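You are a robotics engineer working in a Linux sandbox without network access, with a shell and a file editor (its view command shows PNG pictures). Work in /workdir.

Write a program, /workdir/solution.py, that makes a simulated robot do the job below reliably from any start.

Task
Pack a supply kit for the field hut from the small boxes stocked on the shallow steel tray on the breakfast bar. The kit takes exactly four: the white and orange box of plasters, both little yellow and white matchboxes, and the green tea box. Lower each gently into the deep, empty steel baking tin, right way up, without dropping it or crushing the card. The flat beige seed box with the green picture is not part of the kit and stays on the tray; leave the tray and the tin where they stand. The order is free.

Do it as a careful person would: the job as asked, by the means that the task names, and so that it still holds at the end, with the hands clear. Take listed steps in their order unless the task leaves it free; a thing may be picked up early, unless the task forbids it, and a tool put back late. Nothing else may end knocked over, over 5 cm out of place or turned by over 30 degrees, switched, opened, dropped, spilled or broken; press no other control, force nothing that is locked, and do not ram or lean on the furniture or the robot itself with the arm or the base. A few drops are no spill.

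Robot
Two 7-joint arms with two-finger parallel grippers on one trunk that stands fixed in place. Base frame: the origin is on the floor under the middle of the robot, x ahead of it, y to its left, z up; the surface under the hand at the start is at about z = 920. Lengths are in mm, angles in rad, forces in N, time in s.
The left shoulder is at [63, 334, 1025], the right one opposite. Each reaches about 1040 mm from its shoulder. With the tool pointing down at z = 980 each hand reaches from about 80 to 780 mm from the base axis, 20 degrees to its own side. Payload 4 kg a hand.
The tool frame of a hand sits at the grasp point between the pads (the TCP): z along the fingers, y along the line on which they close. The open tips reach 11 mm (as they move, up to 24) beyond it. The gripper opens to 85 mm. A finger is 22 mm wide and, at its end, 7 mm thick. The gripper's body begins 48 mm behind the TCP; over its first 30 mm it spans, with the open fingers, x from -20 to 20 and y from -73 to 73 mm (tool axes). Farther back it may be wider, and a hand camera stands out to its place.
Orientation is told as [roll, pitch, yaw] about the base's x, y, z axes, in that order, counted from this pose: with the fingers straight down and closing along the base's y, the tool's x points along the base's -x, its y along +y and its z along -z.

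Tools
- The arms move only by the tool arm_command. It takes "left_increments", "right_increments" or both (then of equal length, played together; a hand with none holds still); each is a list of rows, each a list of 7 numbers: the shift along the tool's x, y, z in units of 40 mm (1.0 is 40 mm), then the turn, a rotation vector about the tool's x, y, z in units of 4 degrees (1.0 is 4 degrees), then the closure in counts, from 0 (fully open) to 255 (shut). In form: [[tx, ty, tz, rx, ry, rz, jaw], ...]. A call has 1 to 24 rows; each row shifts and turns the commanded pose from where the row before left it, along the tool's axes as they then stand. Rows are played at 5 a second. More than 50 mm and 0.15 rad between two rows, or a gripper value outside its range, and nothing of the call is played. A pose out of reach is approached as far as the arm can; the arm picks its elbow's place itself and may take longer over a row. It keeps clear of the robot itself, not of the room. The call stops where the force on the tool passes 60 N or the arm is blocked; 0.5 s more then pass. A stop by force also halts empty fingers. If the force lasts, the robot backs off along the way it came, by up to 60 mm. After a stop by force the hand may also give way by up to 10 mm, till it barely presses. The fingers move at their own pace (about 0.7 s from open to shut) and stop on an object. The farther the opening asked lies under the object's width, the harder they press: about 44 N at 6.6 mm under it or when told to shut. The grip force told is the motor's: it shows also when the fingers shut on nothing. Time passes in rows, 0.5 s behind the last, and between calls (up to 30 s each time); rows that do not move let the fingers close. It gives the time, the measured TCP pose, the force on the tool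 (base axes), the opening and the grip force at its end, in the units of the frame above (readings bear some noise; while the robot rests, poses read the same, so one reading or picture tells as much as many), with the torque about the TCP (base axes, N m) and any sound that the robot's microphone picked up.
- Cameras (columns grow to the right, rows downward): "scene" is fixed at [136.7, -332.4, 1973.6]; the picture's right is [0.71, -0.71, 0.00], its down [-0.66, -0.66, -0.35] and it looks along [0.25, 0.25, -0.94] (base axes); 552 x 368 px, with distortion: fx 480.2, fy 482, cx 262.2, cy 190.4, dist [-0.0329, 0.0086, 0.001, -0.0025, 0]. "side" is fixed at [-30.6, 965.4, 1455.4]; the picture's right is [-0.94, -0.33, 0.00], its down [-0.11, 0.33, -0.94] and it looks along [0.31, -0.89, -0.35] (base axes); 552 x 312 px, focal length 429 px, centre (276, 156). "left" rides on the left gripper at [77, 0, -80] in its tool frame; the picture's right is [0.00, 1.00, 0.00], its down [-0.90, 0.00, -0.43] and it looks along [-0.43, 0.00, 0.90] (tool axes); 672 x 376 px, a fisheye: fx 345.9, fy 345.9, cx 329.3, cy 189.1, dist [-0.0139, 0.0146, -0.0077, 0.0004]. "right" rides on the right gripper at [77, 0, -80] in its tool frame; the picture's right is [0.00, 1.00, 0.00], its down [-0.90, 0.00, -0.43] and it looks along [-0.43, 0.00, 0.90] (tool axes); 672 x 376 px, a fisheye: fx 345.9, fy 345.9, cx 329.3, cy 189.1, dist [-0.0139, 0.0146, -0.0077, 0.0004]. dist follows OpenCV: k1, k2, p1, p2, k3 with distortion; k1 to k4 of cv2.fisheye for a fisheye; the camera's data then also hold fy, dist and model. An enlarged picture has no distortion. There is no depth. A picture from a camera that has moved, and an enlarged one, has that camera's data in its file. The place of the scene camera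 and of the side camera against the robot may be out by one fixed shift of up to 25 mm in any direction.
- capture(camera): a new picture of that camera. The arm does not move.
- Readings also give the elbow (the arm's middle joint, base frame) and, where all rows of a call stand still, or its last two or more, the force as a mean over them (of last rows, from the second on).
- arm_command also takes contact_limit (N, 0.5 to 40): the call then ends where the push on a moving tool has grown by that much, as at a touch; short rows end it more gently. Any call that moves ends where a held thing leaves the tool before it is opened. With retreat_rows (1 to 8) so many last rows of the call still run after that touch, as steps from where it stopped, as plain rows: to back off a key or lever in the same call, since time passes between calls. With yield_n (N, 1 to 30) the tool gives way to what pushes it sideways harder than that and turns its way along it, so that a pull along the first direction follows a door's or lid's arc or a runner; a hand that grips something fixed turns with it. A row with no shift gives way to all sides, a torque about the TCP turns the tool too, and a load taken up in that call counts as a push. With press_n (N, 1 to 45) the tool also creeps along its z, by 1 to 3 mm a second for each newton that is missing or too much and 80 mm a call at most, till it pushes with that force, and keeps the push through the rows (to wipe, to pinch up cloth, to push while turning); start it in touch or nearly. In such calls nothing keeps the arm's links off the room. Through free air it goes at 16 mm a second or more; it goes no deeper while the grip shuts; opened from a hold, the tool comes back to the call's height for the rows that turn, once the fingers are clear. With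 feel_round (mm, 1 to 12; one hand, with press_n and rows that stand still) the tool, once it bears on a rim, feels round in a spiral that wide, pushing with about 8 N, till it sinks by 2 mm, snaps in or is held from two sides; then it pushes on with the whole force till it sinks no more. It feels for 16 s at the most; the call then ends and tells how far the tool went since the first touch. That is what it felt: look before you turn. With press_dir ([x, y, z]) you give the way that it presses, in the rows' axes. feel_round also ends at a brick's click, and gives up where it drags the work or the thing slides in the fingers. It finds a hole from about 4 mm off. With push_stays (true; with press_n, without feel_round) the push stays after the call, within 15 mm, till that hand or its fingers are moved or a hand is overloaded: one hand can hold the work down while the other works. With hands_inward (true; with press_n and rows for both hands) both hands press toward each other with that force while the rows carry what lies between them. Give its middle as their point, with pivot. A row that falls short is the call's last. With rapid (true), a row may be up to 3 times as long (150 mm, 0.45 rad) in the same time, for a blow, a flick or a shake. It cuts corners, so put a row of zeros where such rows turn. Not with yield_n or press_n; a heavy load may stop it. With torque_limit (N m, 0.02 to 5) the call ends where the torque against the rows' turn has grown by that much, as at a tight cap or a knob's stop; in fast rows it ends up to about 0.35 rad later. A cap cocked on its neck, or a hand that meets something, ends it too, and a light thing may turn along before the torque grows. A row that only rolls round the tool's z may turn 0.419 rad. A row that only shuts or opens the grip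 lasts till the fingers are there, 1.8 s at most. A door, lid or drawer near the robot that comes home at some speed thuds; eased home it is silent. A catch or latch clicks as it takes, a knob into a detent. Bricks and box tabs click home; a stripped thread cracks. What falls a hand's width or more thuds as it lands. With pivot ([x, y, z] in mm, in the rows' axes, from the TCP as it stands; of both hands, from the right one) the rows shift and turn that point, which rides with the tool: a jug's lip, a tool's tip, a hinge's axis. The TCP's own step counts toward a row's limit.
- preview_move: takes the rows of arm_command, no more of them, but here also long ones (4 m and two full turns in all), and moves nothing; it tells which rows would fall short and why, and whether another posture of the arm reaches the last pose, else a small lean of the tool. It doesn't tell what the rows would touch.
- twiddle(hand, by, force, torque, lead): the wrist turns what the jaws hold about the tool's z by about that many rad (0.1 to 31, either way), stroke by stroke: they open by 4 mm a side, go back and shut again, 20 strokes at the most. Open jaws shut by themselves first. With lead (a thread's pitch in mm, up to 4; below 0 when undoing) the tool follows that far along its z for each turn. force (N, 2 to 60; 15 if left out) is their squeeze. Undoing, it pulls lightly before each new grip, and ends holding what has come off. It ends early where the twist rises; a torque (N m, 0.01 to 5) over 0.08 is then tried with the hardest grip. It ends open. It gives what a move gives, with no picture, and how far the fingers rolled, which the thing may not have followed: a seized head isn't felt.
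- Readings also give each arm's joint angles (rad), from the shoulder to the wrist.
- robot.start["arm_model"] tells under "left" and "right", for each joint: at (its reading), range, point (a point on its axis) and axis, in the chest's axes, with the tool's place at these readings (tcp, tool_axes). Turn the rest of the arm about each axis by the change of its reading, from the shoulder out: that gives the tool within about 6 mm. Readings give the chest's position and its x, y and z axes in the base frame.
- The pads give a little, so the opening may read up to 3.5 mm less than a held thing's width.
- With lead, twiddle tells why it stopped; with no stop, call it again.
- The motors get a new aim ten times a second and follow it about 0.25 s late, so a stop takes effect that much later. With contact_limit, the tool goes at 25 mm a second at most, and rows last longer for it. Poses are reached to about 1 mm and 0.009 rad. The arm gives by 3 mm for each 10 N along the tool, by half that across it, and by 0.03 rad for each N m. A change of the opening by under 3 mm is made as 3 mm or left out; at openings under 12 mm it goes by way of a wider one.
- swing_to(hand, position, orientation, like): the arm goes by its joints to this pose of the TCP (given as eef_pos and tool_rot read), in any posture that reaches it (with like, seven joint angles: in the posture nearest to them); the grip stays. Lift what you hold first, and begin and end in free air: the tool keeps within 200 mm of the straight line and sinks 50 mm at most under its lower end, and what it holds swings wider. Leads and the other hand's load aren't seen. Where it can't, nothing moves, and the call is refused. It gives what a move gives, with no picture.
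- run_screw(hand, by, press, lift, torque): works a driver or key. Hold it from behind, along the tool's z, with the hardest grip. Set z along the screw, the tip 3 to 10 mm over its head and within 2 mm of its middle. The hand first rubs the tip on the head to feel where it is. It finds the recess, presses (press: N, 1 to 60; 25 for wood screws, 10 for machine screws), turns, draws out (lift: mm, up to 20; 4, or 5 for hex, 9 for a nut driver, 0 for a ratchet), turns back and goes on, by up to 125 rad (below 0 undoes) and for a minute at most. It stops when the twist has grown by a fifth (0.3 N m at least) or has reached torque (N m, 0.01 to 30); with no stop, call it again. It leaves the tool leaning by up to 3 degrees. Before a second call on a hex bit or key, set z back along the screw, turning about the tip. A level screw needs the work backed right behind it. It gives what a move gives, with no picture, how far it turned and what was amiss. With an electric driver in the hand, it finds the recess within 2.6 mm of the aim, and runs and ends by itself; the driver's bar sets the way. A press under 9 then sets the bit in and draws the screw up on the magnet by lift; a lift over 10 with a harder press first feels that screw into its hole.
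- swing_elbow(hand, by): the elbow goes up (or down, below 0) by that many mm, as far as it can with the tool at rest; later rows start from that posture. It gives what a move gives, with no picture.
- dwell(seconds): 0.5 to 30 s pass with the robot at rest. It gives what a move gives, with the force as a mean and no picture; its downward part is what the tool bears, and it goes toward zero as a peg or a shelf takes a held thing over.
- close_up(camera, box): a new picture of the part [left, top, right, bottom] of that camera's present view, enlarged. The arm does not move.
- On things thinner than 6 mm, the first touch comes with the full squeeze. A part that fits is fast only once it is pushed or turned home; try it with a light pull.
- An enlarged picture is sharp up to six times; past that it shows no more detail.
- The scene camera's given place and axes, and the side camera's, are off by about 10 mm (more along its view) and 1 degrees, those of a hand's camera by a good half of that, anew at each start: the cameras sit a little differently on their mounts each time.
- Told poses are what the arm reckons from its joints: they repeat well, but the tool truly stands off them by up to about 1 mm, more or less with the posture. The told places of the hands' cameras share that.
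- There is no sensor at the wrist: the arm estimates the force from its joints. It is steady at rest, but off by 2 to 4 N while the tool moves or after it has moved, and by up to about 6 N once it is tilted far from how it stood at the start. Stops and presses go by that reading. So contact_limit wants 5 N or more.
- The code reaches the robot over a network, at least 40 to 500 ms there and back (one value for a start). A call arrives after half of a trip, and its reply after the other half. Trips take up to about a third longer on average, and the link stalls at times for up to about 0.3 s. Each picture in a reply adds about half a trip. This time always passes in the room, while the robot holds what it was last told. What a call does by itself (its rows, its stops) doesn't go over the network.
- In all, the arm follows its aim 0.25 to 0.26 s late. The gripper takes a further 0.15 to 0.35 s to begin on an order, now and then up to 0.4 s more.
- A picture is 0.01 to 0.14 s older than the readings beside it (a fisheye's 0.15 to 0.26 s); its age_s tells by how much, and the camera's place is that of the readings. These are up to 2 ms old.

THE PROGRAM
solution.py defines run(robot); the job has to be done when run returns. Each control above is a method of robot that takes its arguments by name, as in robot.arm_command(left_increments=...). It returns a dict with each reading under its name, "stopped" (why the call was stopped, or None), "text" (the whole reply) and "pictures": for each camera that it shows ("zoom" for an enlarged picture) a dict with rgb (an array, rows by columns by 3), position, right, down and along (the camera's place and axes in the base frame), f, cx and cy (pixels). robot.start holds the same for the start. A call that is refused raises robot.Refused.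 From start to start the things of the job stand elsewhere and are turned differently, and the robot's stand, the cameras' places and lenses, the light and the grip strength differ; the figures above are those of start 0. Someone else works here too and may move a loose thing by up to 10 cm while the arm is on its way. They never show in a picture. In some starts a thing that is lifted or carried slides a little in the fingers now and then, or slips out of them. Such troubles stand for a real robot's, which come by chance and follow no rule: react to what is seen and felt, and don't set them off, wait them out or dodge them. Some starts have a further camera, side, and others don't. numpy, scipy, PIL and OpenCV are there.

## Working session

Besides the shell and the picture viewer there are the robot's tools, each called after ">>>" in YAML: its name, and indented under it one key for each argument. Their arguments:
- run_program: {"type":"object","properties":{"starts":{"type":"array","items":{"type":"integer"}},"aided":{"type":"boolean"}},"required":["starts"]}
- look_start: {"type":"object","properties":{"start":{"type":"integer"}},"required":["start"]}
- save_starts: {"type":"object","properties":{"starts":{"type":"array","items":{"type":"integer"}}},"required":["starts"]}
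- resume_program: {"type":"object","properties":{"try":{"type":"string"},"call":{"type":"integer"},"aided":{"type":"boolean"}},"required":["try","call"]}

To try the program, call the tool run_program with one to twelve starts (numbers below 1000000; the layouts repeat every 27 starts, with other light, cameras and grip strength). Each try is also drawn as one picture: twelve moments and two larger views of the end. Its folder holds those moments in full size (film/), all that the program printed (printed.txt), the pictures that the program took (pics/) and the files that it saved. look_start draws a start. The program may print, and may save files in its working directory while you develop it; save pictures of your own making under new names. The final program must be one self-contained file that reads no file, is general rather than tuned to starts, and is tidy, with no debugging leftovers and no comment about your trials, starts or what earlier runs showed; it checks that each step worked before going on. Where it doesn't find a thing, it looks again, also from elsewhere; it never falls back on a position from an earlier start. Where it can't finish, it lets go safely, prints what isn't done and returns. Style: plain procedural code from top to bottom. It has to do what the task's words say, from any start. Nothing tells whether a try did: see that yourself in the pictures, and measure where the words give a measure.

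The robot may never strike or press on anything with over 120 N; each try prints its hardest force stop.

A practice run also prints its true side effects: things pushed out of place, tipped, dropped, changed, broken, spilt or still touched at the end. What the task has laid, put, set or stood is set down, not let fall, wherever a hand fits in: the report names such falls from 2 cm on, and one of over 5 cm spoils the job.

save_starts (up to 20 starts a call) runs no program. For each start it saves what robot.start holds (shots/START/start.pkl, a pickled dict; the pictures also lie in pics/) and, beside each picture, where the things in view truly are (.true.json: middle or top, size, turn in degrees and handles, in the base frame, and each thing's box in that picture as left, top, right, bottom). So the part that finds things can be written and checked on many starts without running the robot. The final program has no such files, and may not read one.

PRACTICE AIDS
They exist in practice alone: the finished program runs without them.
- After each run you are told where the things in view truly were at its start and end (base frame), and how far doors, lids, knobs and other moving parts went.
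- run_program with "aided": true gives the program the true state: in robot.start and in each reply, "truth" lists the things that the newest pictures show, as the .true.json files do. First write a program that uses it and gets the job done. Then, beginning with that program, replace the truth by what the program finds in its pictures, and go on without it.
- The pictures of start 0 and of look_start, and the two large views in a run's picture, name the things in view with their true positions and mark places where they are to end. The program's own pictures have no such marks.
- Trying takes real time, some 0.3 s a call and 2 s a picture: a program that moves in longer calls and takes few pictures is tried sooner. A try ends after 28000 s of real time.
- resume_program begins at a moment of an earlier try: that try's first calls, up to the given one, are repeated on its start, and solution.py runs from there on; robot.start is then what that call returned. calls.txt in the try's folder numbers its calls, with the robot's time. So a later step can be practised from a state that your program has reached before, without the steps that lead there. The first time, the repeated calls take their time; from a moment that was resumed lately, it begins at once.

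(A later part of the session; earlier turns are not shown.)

View /workdir/v/ends.png

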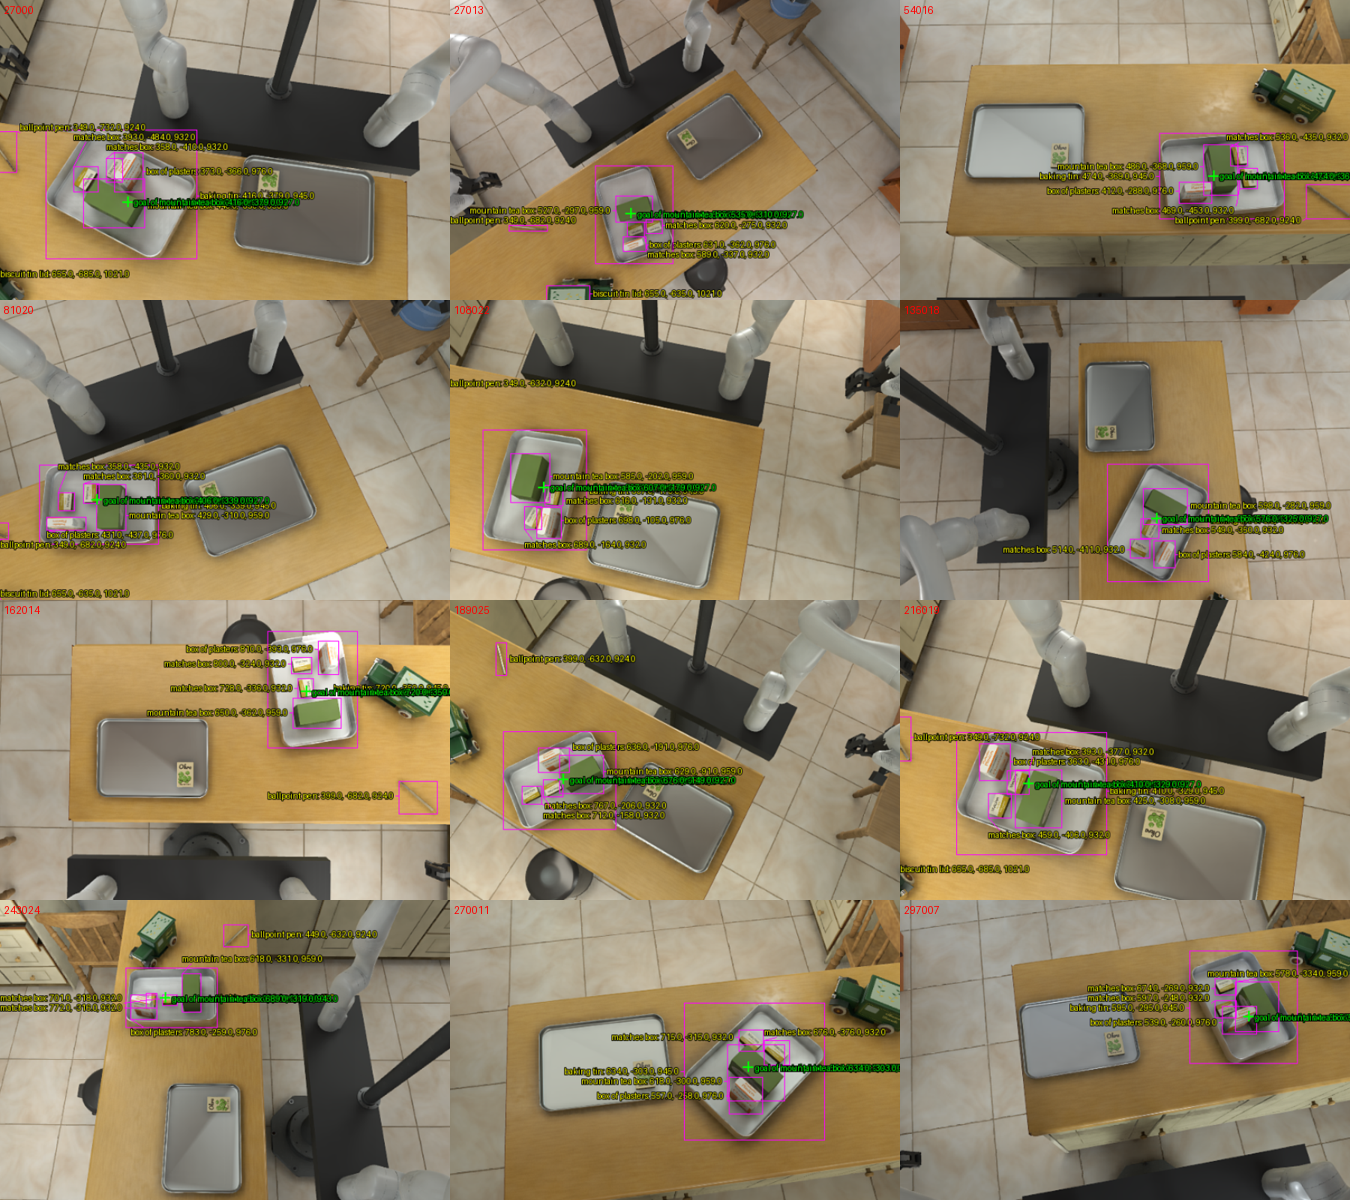

